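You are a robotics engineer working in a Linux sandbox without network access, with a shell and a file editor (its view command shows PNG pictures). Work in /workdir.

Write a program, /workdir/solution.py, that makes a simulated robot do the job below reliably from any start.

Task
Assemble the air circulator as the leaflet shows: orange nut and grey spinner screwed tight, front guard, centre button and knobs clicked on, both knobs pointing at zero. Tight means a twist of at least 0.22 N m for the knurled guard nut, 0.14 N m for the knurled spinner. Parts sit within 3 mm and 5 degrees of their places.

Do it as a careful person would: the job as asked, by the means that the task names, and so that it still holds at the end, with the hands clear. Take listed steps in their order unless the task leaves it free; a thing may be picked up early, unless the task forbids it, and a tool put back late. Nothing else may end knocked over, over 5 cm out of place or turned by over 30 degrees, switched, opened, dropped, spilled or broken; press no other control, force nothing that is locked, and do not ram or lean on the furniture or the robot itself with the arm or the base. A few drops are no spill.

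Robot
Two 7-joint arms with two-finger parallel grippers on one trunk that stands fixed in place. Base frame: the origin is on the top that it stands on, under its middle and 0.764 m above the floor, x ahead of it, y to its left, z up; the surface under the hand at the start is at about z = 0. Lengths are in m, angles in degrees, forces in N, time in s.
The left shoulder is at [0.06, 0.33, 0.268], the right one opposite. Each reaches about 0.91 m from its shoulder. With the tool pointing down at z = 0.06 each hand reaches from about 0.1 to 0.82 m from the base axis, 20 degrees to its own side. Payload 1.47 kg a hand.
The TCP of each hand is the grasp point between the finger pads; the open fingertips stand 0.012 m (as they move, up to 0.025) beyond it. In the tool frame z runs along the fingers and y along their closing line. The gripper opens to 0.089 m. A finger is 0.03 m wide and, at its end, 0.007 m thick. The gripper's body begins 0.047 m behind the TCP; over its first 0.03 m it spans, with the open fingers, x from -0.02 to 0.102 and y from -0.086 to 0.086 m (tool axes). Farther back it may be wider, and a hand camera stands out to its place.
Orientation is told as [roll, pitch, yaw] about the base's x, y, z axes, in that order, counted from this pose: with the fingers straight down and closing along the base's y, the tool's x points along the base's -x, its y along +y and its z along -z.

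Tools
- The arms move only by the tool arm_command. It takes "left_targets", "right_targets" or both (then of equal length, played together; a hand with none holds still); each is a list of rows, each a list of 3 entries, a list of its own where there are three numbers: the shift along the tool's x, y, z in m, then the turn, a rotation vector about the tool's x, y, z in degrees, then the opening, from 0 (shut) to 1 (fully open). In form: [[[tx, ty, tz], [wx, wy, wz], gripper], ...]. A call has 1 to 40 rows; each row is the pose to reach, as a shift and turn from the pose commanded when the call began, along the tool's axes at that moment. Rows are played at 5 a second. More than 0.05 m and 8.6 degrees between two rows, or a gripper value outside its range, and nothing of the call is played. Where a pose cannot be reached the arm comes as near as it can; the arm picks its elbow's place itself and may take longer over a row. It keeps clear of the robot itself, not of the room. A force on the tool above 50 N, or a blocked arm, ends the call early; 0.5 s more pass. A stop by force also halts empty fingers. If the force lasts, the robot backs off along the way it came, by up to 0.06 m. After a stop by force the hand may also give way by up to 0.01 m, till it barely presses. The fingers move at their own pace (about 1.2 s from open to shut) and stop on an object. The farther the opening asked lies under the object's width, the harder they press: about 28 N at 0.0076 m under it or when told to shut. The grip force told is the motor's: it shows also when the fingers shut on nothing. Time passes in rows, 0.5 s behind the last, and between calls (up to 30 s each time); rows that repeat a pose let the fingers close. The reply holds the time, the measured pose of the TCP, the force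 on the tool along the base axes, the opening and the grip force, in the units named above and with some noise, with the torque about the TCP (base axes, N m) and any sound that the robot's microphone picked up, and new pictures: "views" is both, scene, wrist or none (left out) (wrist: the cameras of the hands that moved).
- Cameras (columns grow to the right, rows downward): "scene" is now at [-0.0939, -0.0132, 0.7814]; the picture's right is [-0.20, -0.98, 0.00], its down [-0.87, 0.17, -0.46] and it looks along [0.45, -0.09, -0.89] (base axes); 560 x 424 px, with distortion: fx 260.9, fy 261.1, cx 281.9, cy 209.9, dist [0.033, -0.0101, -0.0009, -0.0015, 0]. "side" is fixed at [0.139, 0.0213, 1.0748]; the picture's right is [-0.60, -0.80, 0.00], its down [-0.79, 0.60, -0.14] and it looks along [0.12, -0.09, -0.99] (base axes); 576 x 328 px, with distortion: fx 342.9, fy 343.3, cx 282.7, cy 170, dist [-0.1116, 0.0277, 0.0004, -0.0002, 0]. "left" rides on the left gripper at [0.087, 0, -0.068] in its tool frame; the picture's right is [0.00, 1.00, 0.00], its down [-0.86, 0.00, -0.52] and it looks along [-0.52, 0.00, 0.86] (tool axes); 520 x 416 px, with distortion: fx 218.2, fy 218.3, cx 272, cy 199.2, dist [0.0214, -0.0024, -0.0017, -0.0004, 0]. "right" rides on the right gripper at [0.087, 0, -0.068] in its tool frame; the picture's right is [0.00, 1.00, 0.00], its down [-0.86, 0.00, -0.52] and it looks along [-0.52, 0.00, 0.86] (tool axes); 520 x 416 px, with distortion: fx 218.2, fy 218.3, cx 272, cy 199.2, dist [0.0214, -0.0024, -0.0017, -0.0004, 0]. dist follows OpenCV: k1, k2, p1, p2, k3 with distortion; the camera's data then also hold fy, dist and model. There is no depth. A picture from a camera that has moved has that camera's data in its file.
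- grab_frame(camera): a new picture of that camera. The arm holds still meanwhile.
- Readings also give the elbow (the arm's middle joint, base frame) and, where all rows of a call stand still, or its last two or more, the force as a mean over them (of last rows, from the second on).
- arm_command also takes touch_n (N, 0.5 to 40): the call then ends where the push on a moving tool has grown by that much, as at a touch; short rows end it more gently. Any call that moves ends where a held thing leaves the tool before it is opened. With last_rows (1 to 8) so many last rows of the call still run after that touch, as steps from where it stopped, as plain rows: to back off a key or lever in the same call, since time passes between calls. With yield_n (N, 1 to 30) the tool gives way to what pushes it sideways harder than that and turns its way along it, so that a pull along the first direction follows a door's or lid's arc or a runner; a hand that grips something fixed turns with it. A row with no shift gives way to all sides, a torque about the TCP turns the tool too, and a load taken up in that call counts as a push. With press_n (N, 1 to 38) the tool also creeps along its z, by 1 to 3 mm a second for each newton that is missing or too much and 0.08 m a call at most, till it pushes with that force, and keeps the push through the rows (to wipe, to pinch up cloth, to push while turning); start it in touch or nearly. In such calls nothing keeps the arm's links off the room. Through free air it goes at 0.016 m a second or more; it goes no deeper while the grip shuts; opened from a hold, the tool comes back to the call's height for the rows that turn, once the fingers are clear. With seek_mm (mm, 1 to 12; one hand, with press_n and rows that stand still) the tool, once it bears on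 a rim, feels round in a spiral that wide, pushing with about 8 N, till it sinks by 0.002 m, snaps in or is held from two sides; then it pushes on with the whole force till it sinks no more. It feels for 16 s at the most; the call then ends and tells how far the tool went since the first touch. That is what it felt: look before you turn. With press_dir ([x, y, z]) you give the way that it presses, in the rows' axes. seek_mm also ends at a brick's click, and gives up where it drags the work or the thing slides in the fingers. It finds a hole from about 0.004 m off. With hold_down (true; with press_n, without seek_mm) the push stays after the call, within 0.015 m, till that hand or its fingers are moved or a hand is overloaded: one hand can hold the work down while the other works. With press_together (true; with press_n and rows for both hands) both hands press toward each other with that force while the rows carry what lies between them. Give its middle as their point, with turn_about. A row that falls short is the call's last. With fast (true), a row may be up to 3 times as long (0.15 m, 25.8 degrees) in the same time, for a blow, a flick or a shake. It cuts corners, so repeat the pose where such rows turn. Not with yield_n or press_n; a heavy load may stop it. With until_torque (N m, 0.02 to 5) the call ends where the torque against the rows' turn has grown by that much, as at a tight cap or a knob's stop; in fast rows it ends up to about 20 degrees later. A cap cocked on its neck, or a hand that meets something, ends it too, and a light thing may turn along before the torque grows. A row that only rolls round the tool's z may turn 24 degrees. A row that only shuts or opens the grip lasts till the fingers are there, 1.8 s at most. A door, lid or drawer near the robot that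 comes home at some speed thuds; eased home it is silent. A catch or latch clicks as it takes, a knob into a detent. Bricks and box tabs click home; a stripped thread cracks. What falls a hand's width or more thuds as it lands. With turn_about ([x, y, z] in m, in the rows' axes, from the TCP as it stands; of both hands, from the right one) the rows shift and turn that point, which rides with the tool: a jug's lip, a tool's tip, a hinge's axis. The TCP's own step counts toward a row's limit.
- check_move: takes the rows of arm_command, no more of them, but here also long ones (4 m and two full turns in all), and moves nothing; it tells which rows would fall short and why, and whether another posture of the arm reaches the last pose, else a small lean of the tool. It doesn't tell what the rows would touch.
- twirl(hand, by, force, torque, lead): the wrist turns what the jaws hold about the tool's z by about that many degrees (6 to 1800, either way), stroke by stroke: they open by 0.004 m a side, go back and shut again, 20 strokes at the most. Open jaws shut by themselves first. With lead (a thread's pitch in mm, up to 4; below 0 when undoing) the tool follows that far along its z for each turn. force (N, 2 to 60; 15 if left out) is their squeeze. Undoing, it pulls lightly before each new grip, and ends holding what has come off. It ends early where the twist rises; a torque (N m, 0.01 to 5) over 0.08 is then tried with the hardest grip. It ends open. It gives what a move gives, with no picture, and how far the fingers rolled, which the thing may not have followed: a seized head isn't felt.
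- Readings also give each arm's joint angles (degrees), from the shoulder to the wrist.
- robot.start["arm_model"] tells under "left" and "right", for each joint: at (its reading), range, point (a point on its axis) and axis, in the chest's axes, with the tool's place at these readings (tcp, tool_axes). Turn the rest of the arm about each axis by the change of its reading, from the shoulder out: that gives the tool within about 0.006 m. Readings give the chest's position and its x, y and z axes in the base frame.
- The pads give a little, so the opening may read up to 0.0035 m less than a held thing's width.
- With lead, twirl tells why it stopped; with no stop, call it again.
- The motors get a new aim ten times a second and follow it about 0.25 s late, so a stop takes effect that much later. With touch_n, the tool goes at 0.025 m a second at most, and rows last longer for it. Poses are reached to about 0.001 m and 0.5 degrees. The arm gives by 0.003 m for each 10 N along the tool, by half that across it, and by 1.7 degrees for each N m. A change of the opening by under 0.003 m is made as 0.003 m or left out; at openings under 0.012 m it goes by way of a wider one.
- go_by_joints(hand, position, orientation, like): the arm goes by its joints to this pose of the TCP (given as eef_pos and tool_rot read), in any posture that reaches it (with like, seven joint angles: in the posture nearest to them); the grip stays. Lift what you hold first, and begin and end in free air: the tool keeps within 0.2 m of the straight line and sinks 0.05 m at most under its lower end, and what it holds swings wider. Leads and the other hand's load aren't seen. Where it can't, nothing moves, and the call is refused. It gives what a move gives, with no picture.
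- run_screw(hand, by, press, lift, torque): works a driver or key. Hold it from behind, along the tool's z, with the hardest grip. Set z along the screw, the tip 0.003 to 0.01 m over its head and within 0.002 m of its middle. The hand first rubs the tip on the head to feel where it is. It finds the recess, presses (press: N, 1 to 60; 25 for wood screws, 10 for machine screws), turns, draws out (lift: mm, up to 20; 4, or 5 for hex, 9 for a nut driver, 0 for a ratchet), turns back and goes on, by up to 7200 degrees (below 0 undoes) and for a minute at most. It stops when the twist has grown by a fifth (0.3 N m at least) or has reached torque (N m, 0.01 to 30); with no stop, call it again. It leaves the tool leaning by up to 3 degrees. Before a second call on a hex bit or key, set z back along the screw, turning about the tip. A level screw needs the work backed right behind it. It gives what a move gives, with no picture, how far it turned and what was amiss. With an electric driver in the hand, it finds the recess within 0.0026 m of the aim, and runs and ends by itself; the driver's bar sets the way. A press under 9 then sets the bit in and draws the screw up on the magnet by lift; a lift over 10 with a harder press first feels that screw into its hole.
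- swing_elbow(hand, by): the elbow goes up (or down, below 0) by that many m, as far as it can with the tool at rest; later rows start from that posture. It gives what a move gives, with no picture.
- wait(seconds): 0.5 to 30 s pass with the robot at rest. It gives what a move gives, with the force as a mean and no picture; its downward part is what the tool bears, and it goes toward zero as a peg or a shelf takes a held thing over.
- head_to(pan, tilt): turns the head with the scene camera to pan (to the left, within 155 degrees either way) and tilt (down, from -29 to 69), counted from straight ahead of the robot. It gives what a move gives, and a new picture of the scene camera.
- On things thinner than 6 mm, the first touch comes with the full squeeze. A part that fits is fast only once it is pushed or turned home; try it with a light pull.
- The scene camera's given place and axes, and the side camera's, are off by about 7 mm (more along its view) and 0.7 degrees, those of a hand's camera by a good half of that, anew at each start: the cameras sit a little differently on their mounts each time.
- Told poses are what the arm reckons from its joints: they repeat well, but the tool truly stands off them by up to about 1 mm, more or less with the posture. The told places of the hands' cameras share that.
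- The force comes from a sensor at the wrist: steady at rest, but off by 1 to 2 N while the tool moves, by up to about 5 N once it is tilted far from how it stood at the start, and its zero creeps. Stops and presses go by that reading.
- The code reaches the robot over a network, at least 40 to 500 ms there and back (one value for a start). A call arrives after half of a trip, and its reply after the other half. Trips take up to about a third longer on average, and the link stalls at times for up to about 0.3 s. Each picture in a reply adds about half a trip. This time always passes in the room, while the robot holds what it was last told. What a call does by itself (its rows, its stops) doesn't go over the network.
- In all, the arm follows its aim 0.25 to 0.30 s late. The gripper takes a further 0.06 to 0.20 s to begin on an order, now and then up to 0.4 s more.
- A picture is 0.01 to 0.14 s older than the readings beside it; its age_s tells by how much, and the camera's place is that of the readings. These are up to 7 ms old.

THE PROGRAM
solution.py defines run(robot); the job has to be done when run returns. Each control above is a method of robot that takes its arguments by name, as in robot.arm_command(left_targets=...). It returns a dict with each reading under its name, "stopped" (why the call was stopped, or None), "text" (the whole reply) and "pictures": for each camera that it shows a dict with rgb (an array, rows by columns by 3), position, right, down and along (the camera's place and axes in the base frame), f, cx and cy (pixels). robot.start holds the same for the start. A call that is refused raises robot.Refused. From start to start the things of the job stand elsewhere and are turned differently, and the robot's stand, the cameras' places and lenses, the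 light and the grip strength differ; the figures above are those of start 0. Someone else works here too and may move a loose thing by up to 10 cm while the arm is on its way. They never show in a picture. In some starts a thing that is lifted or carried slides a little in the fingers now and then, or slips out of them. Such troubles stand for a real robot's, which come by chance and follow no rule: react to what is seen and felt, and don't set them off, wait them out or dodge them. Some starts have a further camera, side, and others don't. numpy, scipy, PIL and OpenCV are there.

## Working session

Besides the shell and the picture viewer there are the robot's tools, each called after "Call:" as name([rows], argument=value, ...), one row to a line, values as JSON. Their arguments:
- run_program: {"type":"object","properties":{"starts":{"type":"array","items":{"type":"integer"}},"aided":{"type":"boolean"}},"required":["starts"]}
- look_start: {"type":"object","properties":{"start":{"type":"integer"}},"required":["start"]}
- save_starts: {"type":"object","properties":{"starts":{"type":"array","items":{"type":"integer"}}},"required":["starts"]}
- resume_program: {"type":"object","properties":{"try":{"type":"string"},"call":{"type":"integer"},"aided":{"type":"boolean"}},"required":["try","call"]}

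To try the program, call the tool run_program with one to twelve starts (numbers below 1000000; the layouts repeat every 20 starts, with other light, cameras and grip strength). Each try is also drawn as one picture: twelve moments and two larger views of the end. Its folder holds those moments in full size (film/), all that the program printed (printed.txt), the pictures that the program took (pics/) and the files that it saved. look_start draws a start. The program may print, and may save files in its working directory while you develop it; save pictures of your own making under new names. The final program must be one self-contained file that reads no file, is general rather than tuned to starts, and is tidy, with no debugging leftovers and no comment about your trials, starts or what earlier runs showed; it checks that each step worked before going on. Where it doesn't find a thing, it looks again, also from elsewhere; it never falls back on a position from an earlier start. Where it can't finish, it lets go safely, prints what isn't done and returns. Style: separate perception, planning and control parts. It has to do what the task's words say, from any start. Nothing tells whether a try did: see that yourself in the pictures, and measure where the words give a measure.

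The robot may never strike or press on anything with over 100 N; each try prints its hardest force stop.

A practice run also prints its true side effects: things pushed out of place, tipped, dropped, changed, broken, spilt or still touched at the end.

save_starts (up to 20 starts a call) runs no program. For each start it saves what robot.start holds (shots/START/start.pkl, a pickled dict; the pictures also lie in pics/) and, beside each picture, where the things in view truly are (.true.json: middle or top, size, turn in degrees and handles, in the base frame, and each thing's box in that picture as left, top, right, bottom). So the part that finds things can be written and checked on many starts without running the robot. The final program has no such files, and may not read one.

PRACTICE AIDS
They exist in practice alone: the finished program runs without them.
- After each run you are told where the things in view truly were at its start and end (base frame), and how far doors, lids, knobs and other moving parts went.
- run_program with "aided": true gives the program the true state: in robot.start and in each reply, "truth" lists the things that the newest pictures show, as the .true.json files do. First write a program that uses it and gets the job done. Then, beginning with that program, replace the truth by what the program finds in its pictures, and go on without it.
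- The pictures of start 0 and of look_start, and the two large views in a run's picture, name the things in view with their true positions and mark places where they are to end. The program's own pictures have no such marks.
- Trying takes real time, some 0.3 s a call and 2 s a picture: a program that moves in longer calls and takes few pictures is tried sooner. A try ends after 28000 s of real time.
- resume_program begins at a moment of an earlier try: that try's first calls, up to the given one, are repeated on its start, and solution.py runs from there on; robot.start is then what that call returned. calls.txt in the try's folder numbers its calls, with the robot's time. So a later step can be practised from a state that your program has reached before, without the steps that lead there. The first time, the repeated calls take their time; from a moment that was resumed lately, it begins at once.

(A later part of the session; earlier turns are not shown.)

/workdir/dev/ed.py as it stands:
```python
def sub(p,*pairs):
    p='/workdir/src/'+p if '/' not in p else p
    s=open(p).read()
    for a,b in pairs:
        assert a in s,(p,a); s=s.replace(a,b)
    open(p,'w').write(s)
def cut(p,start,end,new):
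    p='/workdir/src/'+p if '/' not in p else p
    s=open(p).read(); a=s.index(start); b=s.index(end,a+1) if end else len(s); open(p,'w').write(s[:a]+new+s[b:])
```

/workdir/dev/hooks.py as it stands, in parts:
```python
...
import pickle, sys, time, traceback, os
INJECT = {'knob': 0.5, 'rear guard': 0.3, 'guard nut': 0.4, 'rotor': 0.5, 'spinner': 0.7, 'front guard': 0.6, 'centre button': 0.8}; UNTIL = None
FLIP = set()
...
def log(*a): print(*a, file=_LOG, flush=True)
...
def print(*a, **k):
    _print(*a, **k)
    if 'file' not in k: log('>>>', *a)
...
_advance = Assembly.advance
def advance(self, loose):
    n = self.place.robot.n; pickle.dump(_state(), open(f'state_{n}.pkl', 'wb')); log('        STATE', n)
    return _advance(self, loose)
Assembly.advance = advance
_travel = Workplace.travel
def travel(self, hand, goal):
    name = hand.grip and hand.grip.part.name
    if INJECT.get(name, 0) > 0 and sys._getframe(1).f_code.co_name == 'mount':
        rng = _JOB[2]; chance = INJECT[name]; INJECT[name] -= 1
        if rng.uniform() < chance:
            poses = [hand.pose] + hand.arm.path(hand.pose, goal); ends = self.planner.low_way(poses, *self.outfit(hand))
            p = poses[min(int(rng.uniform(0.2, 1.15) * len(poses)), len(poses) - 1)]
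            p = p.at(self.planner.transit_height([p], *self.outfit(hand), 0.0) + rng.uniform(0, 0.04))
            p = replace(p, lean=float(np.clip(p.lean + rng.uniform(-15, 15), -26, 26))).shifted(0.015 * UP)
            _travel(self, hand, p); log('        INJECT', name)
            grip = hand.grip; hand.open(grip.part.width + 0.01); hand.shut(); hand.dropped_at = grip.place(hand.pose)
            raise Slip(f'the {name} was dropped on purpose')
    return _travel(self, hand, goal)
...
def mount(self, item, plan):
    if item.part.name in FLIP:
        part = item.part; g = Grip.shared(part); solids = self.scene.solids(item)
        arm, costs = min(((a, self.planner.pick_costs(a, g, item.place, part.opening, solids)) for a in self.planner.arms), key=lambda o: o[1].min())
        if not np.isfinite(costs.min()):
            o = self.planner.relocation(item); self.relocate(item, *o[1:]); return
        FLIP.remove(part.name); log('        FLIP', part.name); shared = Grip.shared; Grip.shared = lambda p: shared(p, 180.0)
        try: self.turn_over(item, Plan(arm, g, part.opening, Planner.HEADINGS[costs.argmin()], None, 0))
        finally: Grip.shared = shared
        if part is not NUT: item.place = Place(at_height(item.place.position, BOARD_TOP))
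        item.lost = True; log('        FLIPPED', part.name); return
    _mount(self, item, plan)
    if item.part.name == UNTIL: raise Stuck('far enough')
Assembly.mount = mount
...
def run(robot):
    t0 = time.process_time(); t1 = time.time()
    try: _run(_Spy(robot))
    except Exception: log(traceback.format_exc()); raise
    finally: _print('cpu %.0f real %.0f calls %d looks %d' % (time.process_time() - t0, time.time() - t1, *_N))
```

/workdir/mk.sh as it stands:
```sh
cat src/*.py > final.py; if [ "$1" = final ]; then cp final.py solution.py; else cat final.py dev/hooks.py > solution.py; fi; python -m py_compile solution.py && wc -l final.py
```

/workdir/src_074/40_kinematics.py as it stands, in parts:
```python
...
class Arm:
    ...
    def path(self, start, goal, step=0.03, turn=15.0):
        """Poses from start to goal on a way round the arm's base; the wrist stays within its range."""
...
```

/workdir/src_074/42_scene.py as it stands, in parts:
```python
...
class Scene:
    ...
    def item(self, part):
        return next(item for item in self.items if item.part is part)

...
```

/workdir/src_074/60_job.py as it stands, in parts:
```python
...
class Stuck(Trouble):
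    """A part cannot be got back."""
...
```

Call:
run_program(starts=[612,613,614,615,616,617,618,619,620,621,622,623])

```text
start 612: the program ran to its end; ended at 1283 s after 620 calls; force stops 0; side effects: none; picture: runs/074_start612/film.png
truly, at the start (base frame, m): fan motor stand middle [0.272, 0.07, 0.082], turned -90.0 degrees; rear fan guard middle [0.36, 0.345, 0.032], turned -90.0 degrees; fan rotor middle [0.204, 0.232, 0.022], turned -90.0 degrees; knurled guard nut middle [0.305, -0.055, 0.015], turned -90.0 degrees; knurled spinner middle [0.21, -0.055, 0.019], turned -90.0 degrees; front fan guard middle [0.36, -0.2, 0.038], turned -90.0 degrees; centre button middle [0.205, -0.13, 0.017], turned -90.0 degrees; fan control knob middle [0.205, 0.36, 0.018], turned -90.0 degrees; fan control knob middle [0.205, -0.22, 0.018], turned -90.0 degrees; tape measure middle [0.57, -0.125, 0.033], turned -60.0 degrees; rubber mallet middle [0.31, -0.4, 0.029], turned 6.0 degrees; spray bottle trigger middle [0.617, -0.466, 0.225], turned to -0.0 degrees (shut 0.0, open 20.0); air circulator leaflet middle [0.585, 0.15, 0.133], turned -90.0 degrees; air circulator kit board middle [0.295, 0.07, 0.005], turned -90.0 degrees; sponge middle [0.63, -0.33, 0.016]; spray bottle middle [0.63, -0.5, 0.135], turned -70.0 degrees
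truly, at the end (base frame, m): fan motor stand middle [0.27, 0.069, 0.082], turned -90.0 degrees; rear fan guard middle [0.308, 0.069, 0.122], turned -139.0 degrees; fan rotor middle [0.304, 0.068, 0.131], turned -121.0 degrees; knurled guard nut middle [0.308, 0.069, 0.108], turned -123.0 degrees; knurled spinner middle [0.308, 0.069, 0.154], turned -42.0 degrees; front fan guard middle [0.308, 0.069, 0.167], turned -50.0 degrees; centre button middle [0.308, 0.069, 0.195], turned -69.0 degrees; fan control knob middle [0.201, 0.038, 0.046], turned -89.0 degrees; fan control knob middle [0.201, 0.1, 0.046], turned -90.0 degrees; right tool box catch middle [0.288, -0.577, 0.132], turned to 0.0 degrees (shut 0.0, open 100.0); tool box lid middle [0.4, -0.687, 0.166], turned to -0.0 degrees (shut 0.0, open 105.0); yellow t-shirt middle [0.026, -0.577, 0.011], its own corners (two of the hem, then the upper outer ends) [[0.136, -0.55, 0.013], [0.135, -0.625, 0.008], [0.056, -0.644, 0.009], [0.056, -0.514, 0.011]], the middle of its top edge [0.138, -0.573, 0.009], 29% lying open; white side panel middle [0.402, 0.807, 0.107], turned -77.0 degrees
truly, parts that move: spray bottle trigger turns from 0 (shut) to 20 (open) degrees: -0 at the start, -0 to -0 on the way, -0 at the end; left tool box catch turns from 0 (shut) to 100 (open) degrees: 0 at the start, 0 to 0 on the way, 0 at the end; right tool box catch turns from 0 (shut) to 100 (open) degrees: 0 at the start, 0 to 0 on the way, 0 at the end; tool box lid turns from 0 (shut) to 105 (open) degrees: -0 at the start, -0 to -0 on the way, -0 at the end
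Mishap: the knob is not where it was.
The air circulator is assembled.

start 613: the program ran to its end; ended at 1055 s after 476 calls; force stops 0; side effects: none; picture: runs/074_start613/film.png
truly, at the start (base frame, m): fan motor stand middle [0.362, -0.196, 0.082], turned -93.0 degrees; rear fan guard middle [0.408, 0.081, 0.032], turned -90.0 degrees; fan rotor middle [0.252, -0.031, 0.022], turned -90.0 degrees; knurled guard nut middle [0.343, -0.309, 0.015], turned 95.0 degrees; knurled spinner middle [0.256, -0.317, 0.019], turned -90.0 degrees; front fan guard middle [0.405, -0.463, 0.038], turned -90.0 degrees; centre button middle [0.25, -0.392, 0.017], turned -90.0 degrees; fan control knob middle [0.254, 0.098, 0.018], turned -90.0 degrees; fan control knob middle [0.249, -0.482, 0.018], turned -90.0 degrees; right tool box catch middle [0.338, -0.877, 0.132], turned to 0.0 degrees (shut 0.0, open 100.0); yellow t-shirt middle [0.076, -0.877, 0.011], its own corners (two of the hem, then the upper outer ends) [[0.186, -0.85, 0.013], [0.185, -0.925, 0.008], [0.106, -0.944, 0.009], [0.105, -0.814, 0.011]], the middle of its top edge [0.188, -0.873, 0.009], 29% lying open; air circulator leaflet middle [0.63, -0.145, 0.133], turned -91.0 degrees; rubber mallet middle [0.36, -0.7, 0.029], turned 6.0 degrees; air circulator kit board middle [0.341, -0.193, 0.005], turned -90.0 degrees; tool box lid middle [0.45, -0.987, 0.166], turned to -0.0 degrees (shut 0.0, open 105.0)
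truly, at the end (base frame, m): fan motor stand middle [0.36, -0.196, 0.082], turned -92.0 degrees; rear fan guard middle [0.399, -0.198, 0.122], turned -90.0 degrees; fan rotor middle [0.394, -0.199, 0.131], turned -131.0 degrees; knurled guard nut middle [0.398, -0.198, 0.108], turned -154.0 degrees; knurled spinner middle [0.398, -0.198, 0.154], turned -84.0 degrees; front fan guard middle [0.399, -0.198, 0.167], turned -51.0 degrees; centre button middle [0.399, -0.198, 0.195], turned -51.0 degrees; fan control knob middle [0.292, -0.163, 0.046], turned -91.0 degrees; fan control knob middle [0.29, -0.225, 0.046], turned -93.0 degrees; right tool box catch middle [0.338, -0.877, 0.132], turned to 0.0 degrees (shut 0.0, open 100.0); white side panel middle [0.414, 0.761, 0.116], turned -80.0 degrees
truly, parts that move: right tool box catch turns from 0 (shut) to 100 (open) degrees: 0 at the start, 0 to 0 on the way, 0 at the end; tool box lid turns from 0 (shut) to 105 (open) degrees: -0 at the start, -0 to -0 on the way, -0 at the end; spray bottle trigger turns from 0 (shut) to 20 (open) degrees: -0 at the start, -0 to -0 on the way, -0 at the end; left tool box catch turns from 0 (shut) to 100 (open) degrees: 0 at the start, 0 to 0 on the way, 0 at the end
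The air circulator is assembled.

start 614: the program ran to its end; ended at 1194 s after 609 calls; force stops 0; side effects: none; picture: runs/074_start614/film.png
truly, at the start (base frame, m): fan motor stand middle [0.272, -0.03, 0.082], turned -90.0 degrees; rear fan guard middle [0.36, 0.245, 0.032], turned -90.0 degrees; fan rotor middle [0.204, 0.132, 0.022], turned -90.0 degrees; knurled guard nut middle [0.32, -0.142, 0.015], turned -166.0 degrees; knurled spinner middle [0.21, -0.155, 0.019], turned -90.0 degrees; front fan guard middle [0.36, -0.3, 0.038], turned -90.0 degrees; centre button middle [0.205, -0.23, 0.017], turned -90.0 degrees; fan control knob middle [0.205, 0.26, 0.018], turned -90.0 degrees; fan control knob middle [0.205, -0.32, 0.018], turned -90.0 degrees; spray bottle trigger middle [0.617, -0.566, 0.225], turned to -0.0 degrees (shut 0.0, open 20.0); air circulator leaflet middle [0.59, 0.054, 0.133], turned -91.0 degrees; left tool box catch middle [0.512, -0.677, 0.132], turned to 0.0 degrees (shut 0.0, open 100.0); rubber mallet middle [0.31, -0.5, 0.029], turned 6.0 degrees; right tool box catch middle [0.288, -0.677, 0.132], turned to 0.0 degrees (shut 0.0, open 100.0); spray bottle middle [0.63, -0.6, 0.135], turned -70.0 degrees; tape measure middle [0.57, -0.225, 0.033], turned -60.0 degrees
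truly, at the end (base frame, m): fan motor stand middle [0.271, -0.03, 0.082], turned -89.0 degrees; rear fan guard middle [0.308, -0.029, 0.122], turned -127.0 degrees; fan rotor middle [0.305, -0.03, 0.131], turned -130.0 degrees; knurled guard nut middle [0.309, -0.029, 0.108], turned -50.0 degrees; knurled spinner middle [0.309, -0.029, 0.154], turned 66.0 degrees; front fan guard middle [0.308, -0.029, 0.167], turned -49.0 degrees; centre button middle [0.308, -0.029, 0.195], turned -70.0 degrees; fan control knob middle [0.202, 0.001, 0.046], turned -90.0 degrees; fan control knob middle [0.202, -0.061, 0.046], turned -89.0 degrees; right tool box catch middle [0.288, -0.677, 0.132], turned to 0.0 degrees (shut 0.0, open 100.0); tool box lid middle [0.4, -0.787, 0.166], turned to -0.0 degrees (shut 0.0, open 105.0); yellow t-shirt middle [0.027, -0.677, 0.011], its own corners (two of the hem, then the upper outer ends) [[0.136, -0.65, 0.013], [0.135, -0.725, 0.008], [0.056, -0.744, 0.009], [0.056, -0.614, 0.011]], the middle of its top edge [0.138, -0.673, 0.009], 29% lying open; white side panel middle [0.401, 0.707, 0.107], turned -77.0 degrees; clear screwdriver middle [0.233, 0.754, 0.006], turned -87.0 degrees
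truly, parts that move: spray bottle trigger turns from 0 (shut) to 20 (open) degrees: -0 at the start, -0 to -0 on the way, -0 at the end; left tool box catch turns from 0 (shut) to 100 (open) degrees: 0 at the start, 0 to 0 on the way, 0 at the end; right tool box catch turns from 0 (shut) to 100 (open) degrees: 0 at the start, 0 to 0 on the way, 0 at the end; tool box lid turns from 0 (shut) to 105 (open) degrees: -0 at the start, -0 to -0 on the way, -0 at the end
The air circulator is assembled.

start 615: the program ran to its end; ended at 977 s after 508 calls; force stops 0; side effects: none; picture: runs/074_start615/film.png
truly, at the start (base frame, m): fan motor stand middle [0.339, -0.132, 0.082], turned -95.0 degrees; rear fan guard middle [0.36, 0.145, 0.032], turned -90.0 degrees; fan rotor middle [0.204, 0.032, 0.022], turned -90.0 degrees; knurled guard nut middle [0.31, -0.269, 0.015], turned 83.0 degrees; knurled spinner middle [0.21, -0.255, 0.019], turned -90.0 degrees; front fan guard middle [0.36, -0.4, 0.038], turned -90.0 degrees; centre button middle [0.205, -0.33, 0.017], turned -90.0 degrees; fan control knob middle [0.205, 0.16, 0.018], turned -90.0 degrees; fan control knob middle [0.205, -0.42, 0.018], turned -90.0 degrees; rubber mallet middle [0.31, -0.6, 0.029], turned 6.0 degrees; air circulator leaflet middle [0.59, -0.045, 0.133], turned -90.0 degrees; right tool box catch middle [0.288, -0.777, 0.132], turned to 0.0 degrees (shut 0.0, open 100.0); left tool box catch middle [0.512, -0.777, 0.132], turned to 0.0 degrees (shut 0.0, open 100.0); tape measure middle [0.57, -0.325, 0.033], turned -60.0 degrees; sponge middle [0.63, -0.53, 0.016]; spray bottle middle [0.63, -0.7, 0.135], turned -70.0 degrees
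truly, at the end (base frame, m): fan motor stand middle [0.336, -0.135, 0.082], turned -97.0 degrees; rear fan guard middle [0.375, -0.14, 0.122], turned -82.0 degrees; fan rotor middle [0.37, -0.14, 0.131], turned -131.0 degrees; knurled guard nut middle [0.375, -0.139, 0.108], turned -174.0 degrees; knurled spinner middle [0.375, -0.139, 0.154], turned -142.0 degrees; front fan guard middle [0.375, -0.14, 0.167], turned -50.0 degrees; centre button middle [0.375, -0.14, 0.195], turned -70.0 degrees; fan control knob middle [0.272, -0.096, 0.046], turned -97.0 degrees; fan control knob middle [0.265, -0.157, 0.046], turned -97.0 degrees; right tool box catch middle [0.288, -0.777, 0.132], turned to 0.0 degrees (shut 0.0, open 100.0); tool box lid middle [0.4, -0.887, 0.166], turned to -0.0 degrees (shut 0.0, open 105.0); yellow t-shirt middle [0.027, -0.777, 0.011], its own corners (two of the hem, then the upper outer ends) [[0.136, -0.75, 0.013], [0.135, -0.825, 0.008], [0.056, -0.844, 0.009], [0.056, -0.714, 0.011]], the middle of its top edge [0.138, -0.773, 0.009], 29% lying open; white side panel middle [0.401, 0.607, 0.107], turned -77.0 degrees; clear screwdriver middle [0.233, 0.654, 0.006], turned -87.0 degrees; white side panel middle [0.364, 0.862, 0.116], turned -80.0 degrees
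truly, parts that move: right tool box catch turns from 0 (shut) to 100 (open) degrees: 0 at the start, 0 to 0 on the way, 0 at the end; left tool box catch turns from 0 (shut) to 100 (open) degrees: 0 at the start, 0 to 0 on the way, 0 at the end; tool box lid turns from 0 (shut) to 105 (open) degrees: -0 at the start, -0 to -0 on the way, -0 at the end; spray bottle trigger turns from 0 (shut) to 20 (open) degrees: -0 at the start, -0 to -0 on the way, -0 at the end
The air circulator is assembled.

start 616: the program ran to its end; ended at 944 s after 493 calls; force stops 0; side effects: none; picture: runs/074_start616/film.png
truly, at the start (base frame, m): fan motor stand middle [0.271, -0.23, 0.082], turned -90.0 degrees; rear fan guard middle [0.36, 0.045, 0.032], turned -90.0 degrees; fan rotor middle [0.204, -0.068, 0.022], turned -90.0 degrees; knurled guard nut middle [0.305, -0.355, 0.015], turned -90.0 degrees; knurled spinner middle [0.21, -0.355, 0.019], turned -90.0 degrees; front fan guard middle [0.36, -0.5, 0.038], turned -90.0 degrees; centre button middle [0.205, -0.43, 0.017], turned -90.0 degrees; fan control knob middle [0.205, 0.06, 0.018], turned -90.0 degrees; fan control knob middle [0.205, -0.52, 0.018], turned -90.0 degrees; right tool box catch middle [0.288, -0.877, 0.132], turned to 0.0 degrees (shut 0.0, open 100.0); yellow t-shirt middle [0.026, -0.877, 0.011], its own corners (two of the hem, then the upper outer ends) [[0.136, -0.85, 0.013], [0.135, -0.925, 0.008], [0.056, -0.944, 0.009], [0.055, -0.814, 0.011]], the middle of its top edge [0.138, -0.873, 0.009], 29% lying open; air circulator leaflet middle [0.58, -0.133, 0.133], turned -90.0 degrees; rubber mallet middle [0.31, -0.7, 0.029], turned 6.0 degrees; air circulator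 kit board middle [0.295, -0.23, 0.005], turned -90.0 degrees; tool box lid middle [0.4, -0.987, 0.166], turned to -0.0 degrees (shut 0.0, open 105.0)
truly, at the end (base frame, m): fan motor stand middle [0.267, -0.231, 0.082], turned -92.0 degrees; rear fan guard middle [0.306, -0.233, 0.122], turned -103.0 degrees; fan rotor middle [0.302, -0.234, 0.131], turned -131.0 degrees; knurled guard nut middle [0.306, -0.233, 0.108], turned -18.0 degrees; knurled spinner middle [0.306, -0.233, 0.154], turned -73.0 degrees; front fan guard middle [0.306, -0.233, 0.167], turned -40.0 degrees; centre button middle [0.306, -0.233, 0.195], turned -40.0 degrees; fan control knob middle [0.2, -0.198, 0.046], turned -93.0 degrees; fan control knob middle [0.198, -0.259, 0.046], turned -93.0 degrees; right tool box catch middle [0.288, -0.877, 0.132], turned to 0.0 degrees (shut 0.0, open 100.0); white side panel middle [0.364, 0.761, 0.116], turned -80.0 degrees
truly, parts that move: right tool box catch turns from 0 (shut) to 100 (open) degrees: 0 at the start, 0 to 0 on the way, 0 at the end; tool box lid turns from 0 (shut) to 105 (open) degrees: -0 at the start, -0 to -0 on the way, -0 at the end; spray bottle trigger turns from 0 (shut) to 20 (open) degrees: -0 at the start, -0 to -0 on the way, -0 at the end
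The air circulator is assembled.

start 617: the program ran to its end; ended at 1261 s after 571 calls; force stops 0; side effects: none; picture: runs/074_start617/film.png
truly, at the start (base frame, m): fan motor stand middle [0.349, 0.017, 0.082], turned -89.0 degrees; rear fan guard middle [0.404, 0.312, 0.032], turned -89.0 degrees; fan rotor middle [0.25, 0.196, 0.022], turned -89.0 degrees; knurled guard nut middle [0.354, -0.089, 0.015], turned -89.0 degrees; knurled spinner middle [0.259, -0.09, 0.019], turned -89.0 degrees; front fan guard middle [0.43, -0.223, 0.038], turned -4.0 degrees; centre button middle [0.255, -0.165, 0.017], turned -89.0 degrees; fan control knob middle [0.248, 0.325, 0.018], turned -89.0 degrees; fan control knob middle [0.257, -0.255, 0.018], turned -89.0 degrees; air circulator kit board middle [0.343, 0.036, 0.005], turned -89.0 degrees; air circulator leaflet middle [0.635, 0.1, 0.133], turned -90.0 degrees; rubber mallet middle [0.36, -0.45, 0.029], turned 6.0 degrees; tape measure middle [0.62, -0.175, 0.033], turned -60.0 degrees; spray bottle trigger middle [0.667, -0.516, 0.225], turned to -0.0 degrees (shut 0.0, open 20.0); right tool box catch middle [0.338, -0.627, 0.132], turned to 0.0 degrees (shut 0.0, open 100.0)
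truly, at the end (base frame, m): fan motor stand middle [0.348, 0.016, 0.082], turned -90.0 degrees; rear fan guard middle [0.386, 0.017, 0.122], turned -170.0 degrees; fan rotor middle [0.384, 0.013, 0.131], turned -99.0 degrees; knurled guard nut middle [0.387, 0.016, 0.108], turned -61.0 degrees; knurled spinner middle [0.387, 0.016, 0.154], turned -32.0 degrees; front fan guard middle [0.386, 0.017, 0.167], turned 26.0 degrees; centre button middle [0.386, 0.017, 0.195], turned -78.0 degrees; fan control knob middle [0.279, 0.047, 0.046], turned -90.0 degrees; fan control knob middle [0.28, -0.015, 0.046], turned -90.0 degrees; right tool box catch middle [0.338, -0.627, 0.132], turned to 0.0 degrees (shut 0.0, open 100.0); yellow t-shirt middle [0.076, -0.627, 0.011], its own corners (two of the hem, then the upper outer ends) [[0.186, -0.6, 0.013], [0.185, -0.675, 0.008], [0.106, -0.694, 0.009], [0.106, -0.564, 0.011]], the middle of its top edge [0.188, -0.623, 0.009], 29% lying open; tool box lid middle [0.45, -0.737, 0.166], turned to -0.0 degrees (shut 0.0, open 105.0)
truly, parts that move: spray bottle trigger turns from 0 (shut) to 20 (open) degrees: -0 at the start, -0 to -0 on the way, -0 at the end; right tool box catch turns from 0 (shut) to 100 (open) degrees: 0 at the start, 0 to 0 on the way, 0 at the end; left tool box catch turns from 0 (shut) to 100 (open) degrees: 0 at the start, 0 to 0 on the way, 0 at the end; tool box lid turns from 0 (shut) to 105 (open) degrees: -0 at the start, -0 to -0 on the way, -0 at the end
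Mishap: the guard nut slipped out of the fingers.
The air circulator is assembled.

start 618: the program ran to its end; ended at 1028 s after 516 calls; force stops 0; side effects: none; picture: runs/074_start618/film.png
truly, at the start (base frame, m): fan motor stand middle [0.371, 0.118, 0.082], turned -14.0 degrees; rear fan guard middle [0.36, 0.345, 0.032], turned -90.0 degrees; fan rotor middle [0.204, 0.232, 0.022], turned -90.0 degrees; knurled guard nut middle [0.305, -0.055, 0.015], turned -90.0 degrees; knurled spinner middle [0.21, -0.055, 0.019], turned -90.0 degrees; front fan guard middle [0.36, -0.2, 0.038], turned -90.0 degrees; centre button middle [0.205, -0.13, 0.017], turned -90.0 degrees; fan control knob middle [0.205, 0.36, 0.018], turned -90.0 degrees; fan control knob middle [0.205, -0.22, 0.018], turned -90.0 degrees; air circulator leaflet middle [0.585, 0.15, 0.133], turned -90.0 degrees; air circulator kit board middle [0.295, 0.07, 0.005], turned -90.0 degrees; tape measure middle [0.57, -0.125, 0.033], turned -60.0 degrees; blue cloth middle [0.45, 0.545, 0.012], its own corners [[0.405, 0.594, 0.003], [0.4, 0.584, 0.009], [0.385, 0.574, 0.009], [0.402, 0.592, 0.021]], 29% lying open; rubber mallet middle [0.31, -0.4, 0.029], turned 6.0 degrees; spray bottle trigger middle [0.617, -0.466, 0.225], turned to -0.0 degrees (shut 0.0, open 20.0)
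truly, at the end (base frame, m): fan motor stand middle [0.37, 0.118, 0.082], turned -14.0 degrees; rear fan guard middle [0.379, 0.155, 0.122], turned -109.0 degrees; fan rotor middle [0.379, 0.151, 0.131], turned -49.0 degrees; knurled guard nut middle [0.379, 0.155, 0.108], turned -65.0 degrees; knurled spinner middle [0.379, 0.155, 0.154], turned -50.0 degrees; front fan guard middle [0.379, 0.155, 0.167], turned -50.0 degrees; centre button middle [0.379, 0.155, 0.195], turned -80.0 degrees; fan control knob middle [0.383, 0.044, 0.046], turned -14.0 degrees; fan control knob middle [0.323, 0.059, 0.046], turned -15.0 degrees; right tool box catch middle [0.288, -0.577, 0.132], turned to 0.0 degrees (shut 0.0, open 100.0); tool box lid middle [0.4, -0.687, 0.166], turned to -0.0 degrees (shut 0.0, open 105.0); yellow t-shirt middle [0.027, -0.577, 0.011], its own corners (two of the hem, then the upper outer ends) [[0.136, -0.55, 0.013], [0.135, -0.625, 0.008], [0.056, -0.644, 0.009], [0.056, -0.514, 0.011]], the middle of its top edge [0.138, -0.573, 0.009], 29% lying open; white side panel middle [0.401, 0.807, 0.107], turned -77.0 degrees
truly, parts that move: spray bottle trigger turns from 0 (shut) to 20 (open) degrees: -0 at the start, -0 to -0 on the way, -0 at the end; left tool box catch turns from 0 (shut) to 100 (open) degrees: 0 at the start, 0 to 0 on the way, 0 at the end; right tool box catch turns from 0 (shut) to 100 (open) degrees: 0 at the start, 0 to 0 on the way, 0 at the end; tool box lid turns from 0 (shut) to 105 (open) degrees: -0 at the start, -0 to -0 on the way, -0 at the end
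The air circulator is assembled.

start 619: the program ran to its end; ended at 1114 s after 548 calls; force stops 0; side effects: none; picture: runs/074_start619/film.png
truly, at the start (base frame, m): fan motor stand middle [0.315, 0.03, 0.082], turned -90.0 degrees; rear fan guard middle [0.406, 0.304, 0.032], turned -90.0 degrees; fan rotor middle [0.249, 0.192, 0.022], turned -90.0 degrees; knurled guard nut middle [0.348, -0.095, 0.015], turned -90.0 degrees; knurled spinner middle [0.253, -0.094, 0.019], turned -90.0 degrees; front fan guard middle [0.402, -0.241, 0.038], turned -90.0 degrees; centre button middle [0.247, -0.169, 0.017], turned -90.0 degrees; fan control knob middle [0.251, 0.321, 0.018], turned -90.0 degrees; fan control knob middle [0.247, -0.259, 0.018], turned -90.0 degrees; spray bottle trigger middle [0.667, -0.516, 0.225], turned to -0.0 degrees (shut 0.0, open 20.0); rubber mallet middle [0.36, -0.45, 0.029], turned 6.0 degrees; air circulator kit board middle [0.339, 0.03, 0.005], turned -90.0 degrees; air circulator leaflet middle [0.639, 0.121, 0.133], turned -92.0 degrees; tape measure middle [0.62, -0.175, 0.033], turned -60.0 degrees; right tool box catch middle [0.338, -0.627, 0.132], turned to 0.0 degrees (shut 0.0, open 100.0); sponge middle [0.68, -0.38, 0.016]
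truly, at the end (base frame, m): fan motor stand middle [0.316, 0.029, 0.082], turned -91.0 degrees; rear fan guard middle [0.355, 0.028, 0.122], turned -132.0 degrees; fan rotor middle [0.35, 0.027, 0.131], turned -122.0 degrees; knurled guard nut middle [0.354, 0.029, 0.108], turned 16.0 degrees; knurled spinner middle [0.354, 0.029, 0.154], turned -43.0 degrees; front fan guard middle [0.355, 0.028, 0.167], turned -51.0 degrees; centre button middle [0.355, 0.028, 0.195], turned -80.0 degrees; fan control knob middle [0.248, 0.061, 0.046], turned -90.0 degrees; fan control knob middle [0.247, -0.001, 0.046], turned -90.0 degrees; right tool box catch middle [0.338, -0.627, 0.132], turned to 0.0 degrees (shut 0.0, open 100.0); yellow t-shirt middle [0.076, -0.627, 0.011], its own corners (two of the hem, then the upper outer ends) [[0.186, -0.6, 0.013], [0.185, -0.675, 0.008], [0.106, -0.694, 0.009], [0.106, -0.564, 0.011]], the middle of its top edge [0.188, -0.623, 0.009], 29% lying open; tool box lid middle [0.45, -0.737, 0.166], turned to -0.0 degrees (shut 0.0, open 105.0)
truly, parts that move: spray bottle trigger turns from 0 (shut) to 20 (open) degrees: -0 at the start, -0 to -0 on the way, -0 at the end; right tool box catch turns from 0 (shut) to 100 (open) degrees: 0 at the start, 0 to 0 on the way, 0 at the end; left tool box catch turns from 0 (shut) to 100 (open) degrees: 0 at the start, 0 to 0 on the way, 0 at the end; tool box lid turns from 0 (shut) to 105 (open) degrees: -0 at the start, -0 to -0 on the way, -0 at the end
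The air circulator is assembled.

start 620: the program ran to its end; ended at 1086 s after 554 calls; force stops 0; side effects: none; picture: runs/074_start620/film.png
truly, at the start (base frame, m): fan motor stand middle [0.272, -0.107, 0.082], turned -90.0 degrees; rear fan guard middle [0.361, 0.167, 0.032], turned -90.0 degrees; fan rotor middle [0.205, 0.054, 0.022], turned -90.0 degrees; knurled guard nut middle [0.305, -0.233, 0.015], turned -90.0 degrees; knurled spinner middle [0.21, -0.232, 0.019], turned -90.0 degrees; front fan guard middle [0.359, -0.378, 0.038], turned -90.0 degrees; centre button middle [0.205, -0.307, 0.017], turned -90.0 degrees; fan control knob middle [0.206, 0.183, 0.018], turned -90.0 degrees; fan control knob middle [0.204, -0.397, 0.018], turned -90.0 degrees; air circulator leaflet middle [0.593, -0.02, 0.133], turned -91.0 degrees; spray bottle trigger middle [0.617, -0.666, 0.225], turned to -0.0 degrees (shut 0.0, open 20.0); rubber mallet middle [0.31, -0.6, 0.029], turned 6.0 degrees; tape measure middle [0.57, -0.325, 0.033], turned -60.0 degrees; air circulator kit board middle [0.295, -0.108, 0.005], turned -90.0 degrees; sponge middle [0.63, -0.53, 0.016]; left tool box catch middle [0.512, -0.777, 0.132], turned to 0.0 degrees (shut 0.0, open 100.0)
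truly, at the end (base frame, m): fan motor stand middle [0.27, -0.109, 0.082], turned -91.0 degrees; rear fan guard middle [0.309, -0.11, 0.122], turned 179.0 degrees; fan rotor middle [0.305, -0.112, 0.131], turned -121.0 degrees; knurled guard nut middle [0.309, -0.11, 0.108], turned 4.0 degrees; knurled spinner middle [0.309, -0.11, 0.154], turned -160.0 degrees; front fan guard middle [0.309, -0.11, 0.167], turned -40.0 degrees; centre button middle [0.309, -0.11, 0.195], turned -60.0 degrees; fan control knob middle [0.202, -0.077, 0.046], turned -90.0 degrees; fan control knob middle [0.201, -0.139, 0.046], turned -90.0 degrees; right tool box catch middle [0.288, -0.777, 0.132], turned to 0.0 degrees (shut 0.0, open 100.0); tool box lid middle [0.4, -0.887, 0.166], turned to -0.0 degrees (shut 0.0, open 105.0); white side panel middle [0.401, 0.607, 0.107], turned -77.0 degrees; yellow t-shirt middle [0.027, -0.777, 0.011], its own corners (two of the hem, then the upper outer ends) [[0.136, -0.75, 0.013], [0.135, -0.825, 0.008], [0.056, -0.844, 0.009], [0.056, -0.714, 0.011]], the middle of its top edge [0.138, -0.773, 0.009], 29% lying open; white side panel middle [0.364, 0.862, 0.116], turned -80.0 degrees
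truly, parts that move: spray bottle trigger turns from 0 (shut) to 20 (open) degrees: -0 at the start, -0 to -0 on the way, -0 at the end; left tool box catch turns from 0 (shut) to 100 (open) degrees: 0 at the start, 0 to 0 on the way, 0 at the end; right tool box catch turns from 0 (shut) to 100 (open) degrees: 0 at the start, 0 to 0 on the way, 0 at the end; tool box lid turns from 0 (shut) to 105 (open) degrees: -0 at the start, -0 to -0 on the way, -0 at the end
The air circulator is assembled.

start 621: the program ran to its end; ended at 1114 s after 567 calls; force stops 0; side effects: none; picture: runs/074_start621/film.png
truly, at the start (base frame, m): fan motor stand middle [0.31, 0.05, 0.082], turned -90.0 degrees; rear fan guard middle [0.399, 0.325, 0.032], turned -90.0 degrees; fan rotor middle [0.243, 0.212, 0.022], turned -90.0 degrees; knurled guard nut middle [0.364, -0.081, 0.015], turned 111.0 degrees; knurled spinner middle [0.249, -0.075, 0.019], turned -90.0 degrees; front fan guard middle [0.399, -0.22, 0.038], turned -90.0 degrees; centre button middle [0.244, -0.15, 0.017], turned -90.0 degrees; fan control knob middle [0.244, 0.34, 0.018], turned -90.0 degrees; fan control knob middle [0.244, -0.24, 0.018], turned -90.0 degrees; air circulator kit board middle [0.334, 0.05, 0.005], turned -90.0 degrees; air circulator leaflet middle [0.631, 0.122, 0.133], turned -91.0 degrees; tape measure middle [0.62, -0.175, 0.033], turned -60.0 degrees; rubber mallet middle [0.36, -0.45, 0.029], turned 6.0 degrees
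truly, at the end (base frame, m): fan motor stand middle [0.31, 0.05, 0.082], turned -90.0 degrees; rear fan guard middle [0.349, 0.05, 0.122], turned -139.0 degrees; fan rotor middle [0.345, 0.047, 0.131], turned -110.0 degrees; knurled guard nut middle [0.349, 0.05, 0.108], turned 176.0 degrees; knurled spinner middle [0.349, 0.05, 0.154], turned -40.0 degrees; front fan guard middle [0.349, 0.05, 0.167], turned -60.0 degrees; centre button middle [0.349, 0.05, 0.195], turned -80.0 degrees; fan control knob middle [0.242, 0.019, 0.046], turned -90.0 degrees; fan control knob middle [0.242, 0.081, 0.046], turned -90.0 degrees; right tool box catch middle [0.338, -0.627, 0.132], turned to 0.0 degrees (shut 0.0, open 100.0); yellow t-shirt middle [0.076, -0.627, 0.011], its own corners (two of the hem, then the upper outer ends) [[0.186, -0.6, 0.013], [0.185, -0.675, 0.008], [0.106, -0.694, 0.009], [0.106, -0.564, 0.011]], the middle of its top edge [0.188, -0.623, 0.009], 29% lying open; tool box lid middle [0.45, -0.737, 0.166], turned to -0.0 degrees (shut 0.0, open 105.0)
truly, parts that move: spray bottle trigger turns from 0 (shut) to 20 (open) degrees: -0 at the start, -0 to -0 on the way, -0 at the end; right tool box catch turns from 0 (shut) to 100 (open) degrees: 0 at the start, 0 to 0 on the way, 0 at the end; left tool box catch turns from 0 (shut) to 100 (open) degrees: 0 at the start, 0 to 0 on the way, 0 at the end; tool box lid turns from 0 (shut) to 105 (open) degrees: -0 at the start, -0 to -0 on the way, -0 at the end
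Mishap: the guard nut has moved.
Mishap: the guard nut has moved.
The air circulator is assembled.

start 622: the program ran to its end; ended at 989 s after 515 calls; force stops 0; side effects: none; picture: runs/074_start622/film.png
truly, at the start (base frame, m): fan motor stand middle [0.276, 0.07, 0.082], turned -90.0 degrees; rear fan guard middle [0.362, 0.345, 0.032], turned -90.0 degrees; fan rotor middle [0.207, 0.231, 0.022], turned -90.0 degrees; knurled guard nut middle [0.31, -0.055, 0.015], turned -90.0 degrees; knurled spinner middle [0.215, -0.056, 0.019], turned -90.0 degrees; front fan guard middle [0.366, -0.2, 0.038], turned -90.0 degrees; centre button middle [0.211, -0.131, 0.017], turned -90.0 degrees; fan control knob middle [0.207, 0.359, 0.018], turned -90.0 degrees; fan control knob middle [0.212, -0.221, 0.018], turned -90.0 degrees; rubber mallet middle [0.31, -0.4, 0.029], turned 6.0 degrees; tape measure middle [0.57, -0.125, 0.033], turned -60.0 degrees; spray bottle trigger middle [0.617, -0.466, 0.225], turned to -0.0 degrees (shut 0.0, open 20.0); air circulator leaflet middle [0.586, 0.144, 0.133], turned -90.0 degrees; air circulator kit board middle [0.299, 0.07, 0.005], turned -90.0 degrees; sponge middle [0.63, -0.33, 0.016]; left tool box catch middle [0.512, -0.577, 0.132], turned to 0.0 degrees (shut 0.0, open 100.0)
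truly, at the end (base frame, m): fan motor stand middle [0.275, 0.069, 0.082], turned -90.0 degrees; rear fan guard middle [0.313, 0.069, 0.122], turned -139.0 degrees; fan rotor middle [0.309, 0.068, 0.131], turned -120.0 degrees; knurled guard nut middle [0.313, 0.069, 0.108], turned -34.0 degrees; knurled spinner middle [0.313, 0.069, 0.154], turned -71.0 degrees; front fan guard middle [0.313, 0.069, 0.167], turned -50.0 degrees; centre button middle [0.313, 0.069, 0.195], turned -80.0 degrees; fan control knob middle [0.206, 0.039, 0.046], turned -90.0 degrees; fan control knob middle [0.206, 0.101, 0.046], turned -91.0 degrees; right tool box catch middle [0.288, -0.577, 0.132], turned to 0.0 degrees (shut 0.0, open 100.0); tool box lid middle [0.4, -0.687, 0.166], turned to -0.0 degrees (shut 0.0, open 105.0); yellow t-shirt middle [0.026, -0.577, 0.011], its own corners (two of the hem, then the upper outer ends) [[0.136, -0.55, 0.013], [0.135, -0.625, 0.008], [0.056, -0.644, 0.009], [0.056, -0.514, 0.011]], the middle of its top edge [0.138, -0.573, 0.009], 29% lying open; white side panel middle [0.402, 0.807, 0.107], turned -77.0 degrees
truly, parts that move: spray bottle trigger turns from 0 (shut) to 20 (open) degrees: -0 at the start, -0 to -0 on the way, -0 at the end; left tool box catch turns from 0 (shut) to 100 (open) degrees: 0 at the start, 0 to 0 on the way, 0 at the end; right tool box catch turns from 0 (shut) to 100 (open) degrees: 0 at the start, 0 to 0 on the way, 0 at the end; tool box lid turns from 0 (shut) to 105 (open) degrees: -0 at the start, -0 to -0 on the way, -0 at the end
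The air circulator is assembled.

start 623: the program ran to its end; ended at 1063 s after 564 calls; force stops 0; side effects: none; picture: runs/074_start623/film.png
truly, at the start (base frame, m): fan motor stand middle [0.44, 0.091, 0.082], turned -13.0 degrees; rear fan guard middle [0.412, 0.304, 0.032], turned -91.0 degrees; fan rotor middle [0.254, 0.195, 0.022], turned -91.0 degrees; knurled guard nut middle [0.347, -0.094, 0.015], turned -91.0 degrees; knurled spinner middle [0.252, -0.092, 0.019], turned -91.0 degrees; front fan guard middle [0.399, -0.24, 0.038], turned -91.0 degrees; centre button middle [0.246, -0.167, 0.017], turned -91.0 degrees; fan control knob middle [0.257, 0.323, 0.018], turned -91.0 degrees; fan control knob middle [0.244, -0.257, 0.018], turned -91.0 degrees; air circulator kit board middle [0.34, 0.031, 0.005], turned -91.0 degrees; tape measure middle [0.62, -0.175, 0.033], turned -60.0 degrees; rubber mallet middle [0.36, -0.45, 0.029], turned 6.0 degrees; air circulator leaflet middle [0.641, 0.094, 0.133], turned -89.0 degrees; spray bottle trigger middle [0.667, -0.516, 0.225], turned to -0.0 degrees (shut 0.0, open 20.0); sponge middle [0.68, -0.38, 0.016]; right tool box catch middle [0.338, -0.627, 0.132], turned to 0.0 degrees (shut 0.0, open 100.0)
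truly, at the end (base frame, m): fan motor stand middle [0.437, 0.09, 0.082], turned -14.0 degrees; rear fan guard middle [0.445, 0.127, 0.122], turned -110.0 degrees; fan rotor middle [0.445, 0.124, 0.131], turned -65.0 degrees; knurled guard nut middle [0.446, 0.127, 0.108], turned -64.0 degrees; knurled spinner middle [0.446, 0.127, 0.154], turned -50.0 degrees; front fan guard middle [0.445, 0.127, 0.167], turned -61.0 degrees; centre button middle [0.445, 0.127, 0.195], turned -81.0 degrees; fan control knob middle [0.39, 0.031, 0.046], turned -13.0 degrees; fan control knob middle [0.45, 0.016, 0.046], turned -15.0 degrees; right tool box catch middle [0.338, -0.627, 0.132], turned to 0.0 degrees (shut 0.0, open 100.0); yellow t-shirt middle [0.076, -0.627, 0.011], its own corners (two of the hem, then the upper outer ends) [[0.186, -0.6, 0.013], [0.185, -0.675, 0.008], [0.106, -0.694, 0.009], [0.106, -0.564, 0.011]], the middle of its top edge [0.188, -0.623, 0.009], 29% lying open; tool box lid middle [0.45, -0.737, 0.166], turned to -0.0 degrees (shut 0.0, open 105.0)
truly, parts that move: spray bottle trigger turns from 0 (shut) to 20 (open) degrees: -0 at the start, -0 to -0 on the way, -0 at the end; right tool box catch turns from 0 (shut) to 100 (open) degrees: 0 at the start, 0 to 0 on the way, 0 at the end; left tool box catch turns from 0 (shut) to 100 (open) degrees: 0 at the start, 0 to 0 on the way, 0 at the end; tool box lid turns from 0 (shut) to 105 (open) degrees: -0 at the start, -0 to -0 on the way, -0 at the end
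Mishap: the rotor slipped out of the fingers.
The air circulator is assembled.
```

```bash
cd /workdir && cmp solution.py solution_074.py && cmp solution.py runs/074_start623/solution.py && echo same; for d in runs/074_*; do echo "$(basename $d): $(tr '\n' ' ' < $d/printed.txt)"; done; ls dev/states
```

```text
same
074_start612: Mishap: the knob is not where it was. The air circulator is assembled. 
074_start613: The air circulator is assembled. 
074_start614: The air circulator is assembled. 
074_start615: The air circulator is assembled. 
074_start616: The air circulator is assembled. 
074_start617: Mishap: the guard nut slipped out of the fingers. The air circulator is assembled. 
074_start618: The air circulator is assembled. 
074_start619: The air circulator is assembled. 
074_start620: The air circulator is assembled. 
074_start621: Mishap: the guard nut has moved. Mishap: the guard nut has moved. The air circulator is assembled. 
074_start622: The air circulator is assembled. 
074_start623: Mishap: the rotor slipped out of the fingers. The air circulator is assembled. 
1063.6
1105.0
1262.4
335.3
498.2
```

View /workdir/runs/074_start623/film.png

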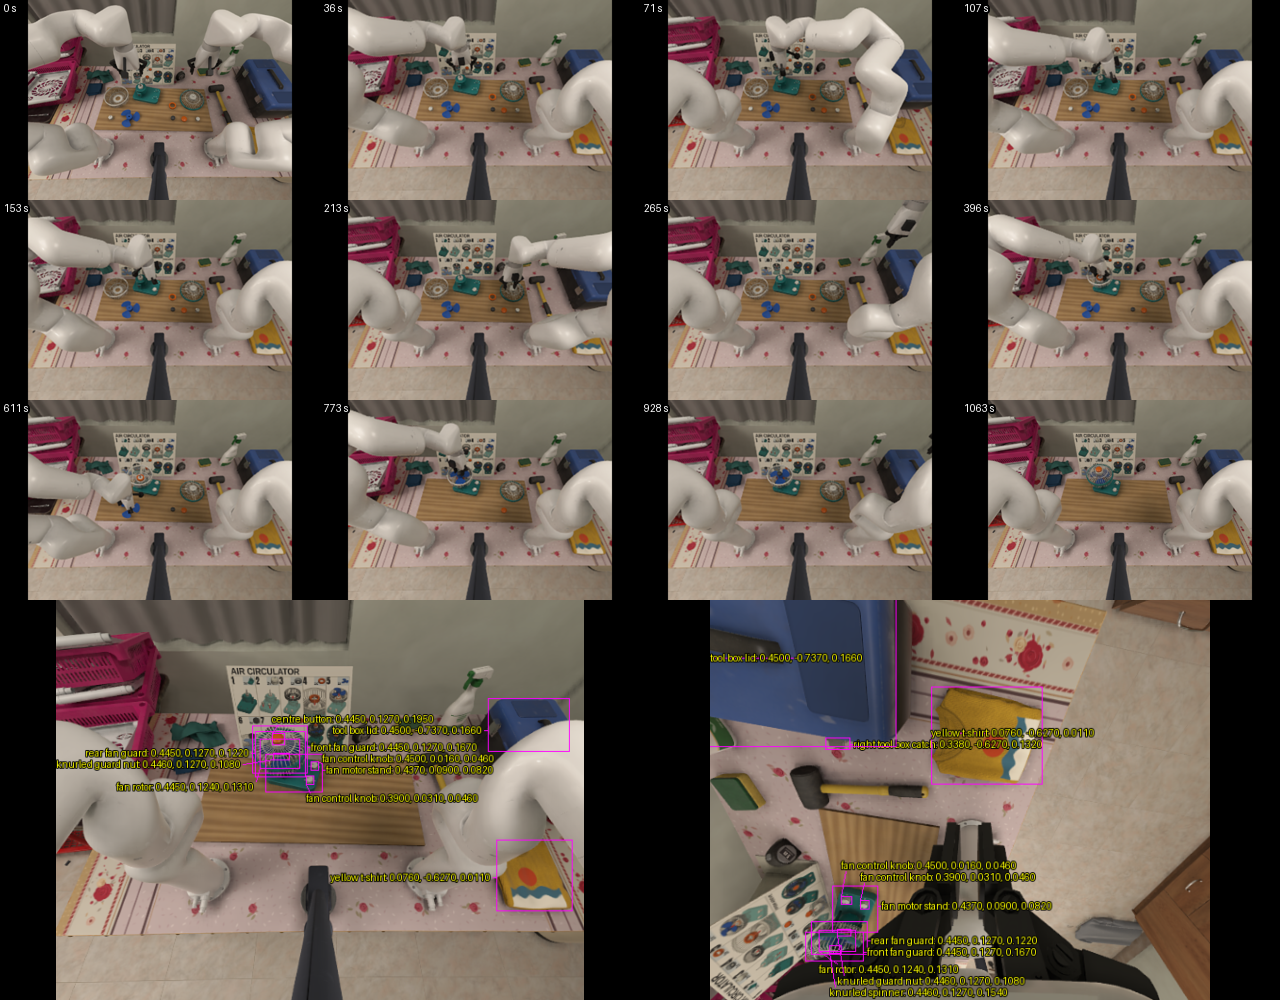

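```bash
cd /workdir && python - <<'E'
import sys; sys.path.insert(0,'dev')
from ed import sub
sub('/workdir/dev/hooks.py',
("INJECT = {'knob': 0.5, 'rear guard': 0.3, 'guard nut': 0.4, 'rotor': 0.5, 'spinner': 0.7, 'front guard': 0.6, 'centre button': 0.8}; UNTIL = None","INJECT = {'spinner': 1.0}; UNTIL = 'spinner'\nclass _Enough(Exception): pass"),
("rng.uniform(0.2, 1.15)","rng.uniform(0.7, 1.1)"),
("if item.part.name == UNTIL: raise Stuck('far enough')","if item.part.name == UNTIL: raise _Enough('far enough')"),
("    return _advance(self, loose)\n","    if n > 1150: raise _Enough('too long')\n    return _advance(self, loose)\n"),
("    except Exception: log(traceback.format_exc()); raise","    except _Enough as e: print('ENOUGH', e)\n    except Exception: log(traceback.format_exc()); raise"))
E
sh mk.sh
```

```text
2256 final.py
```

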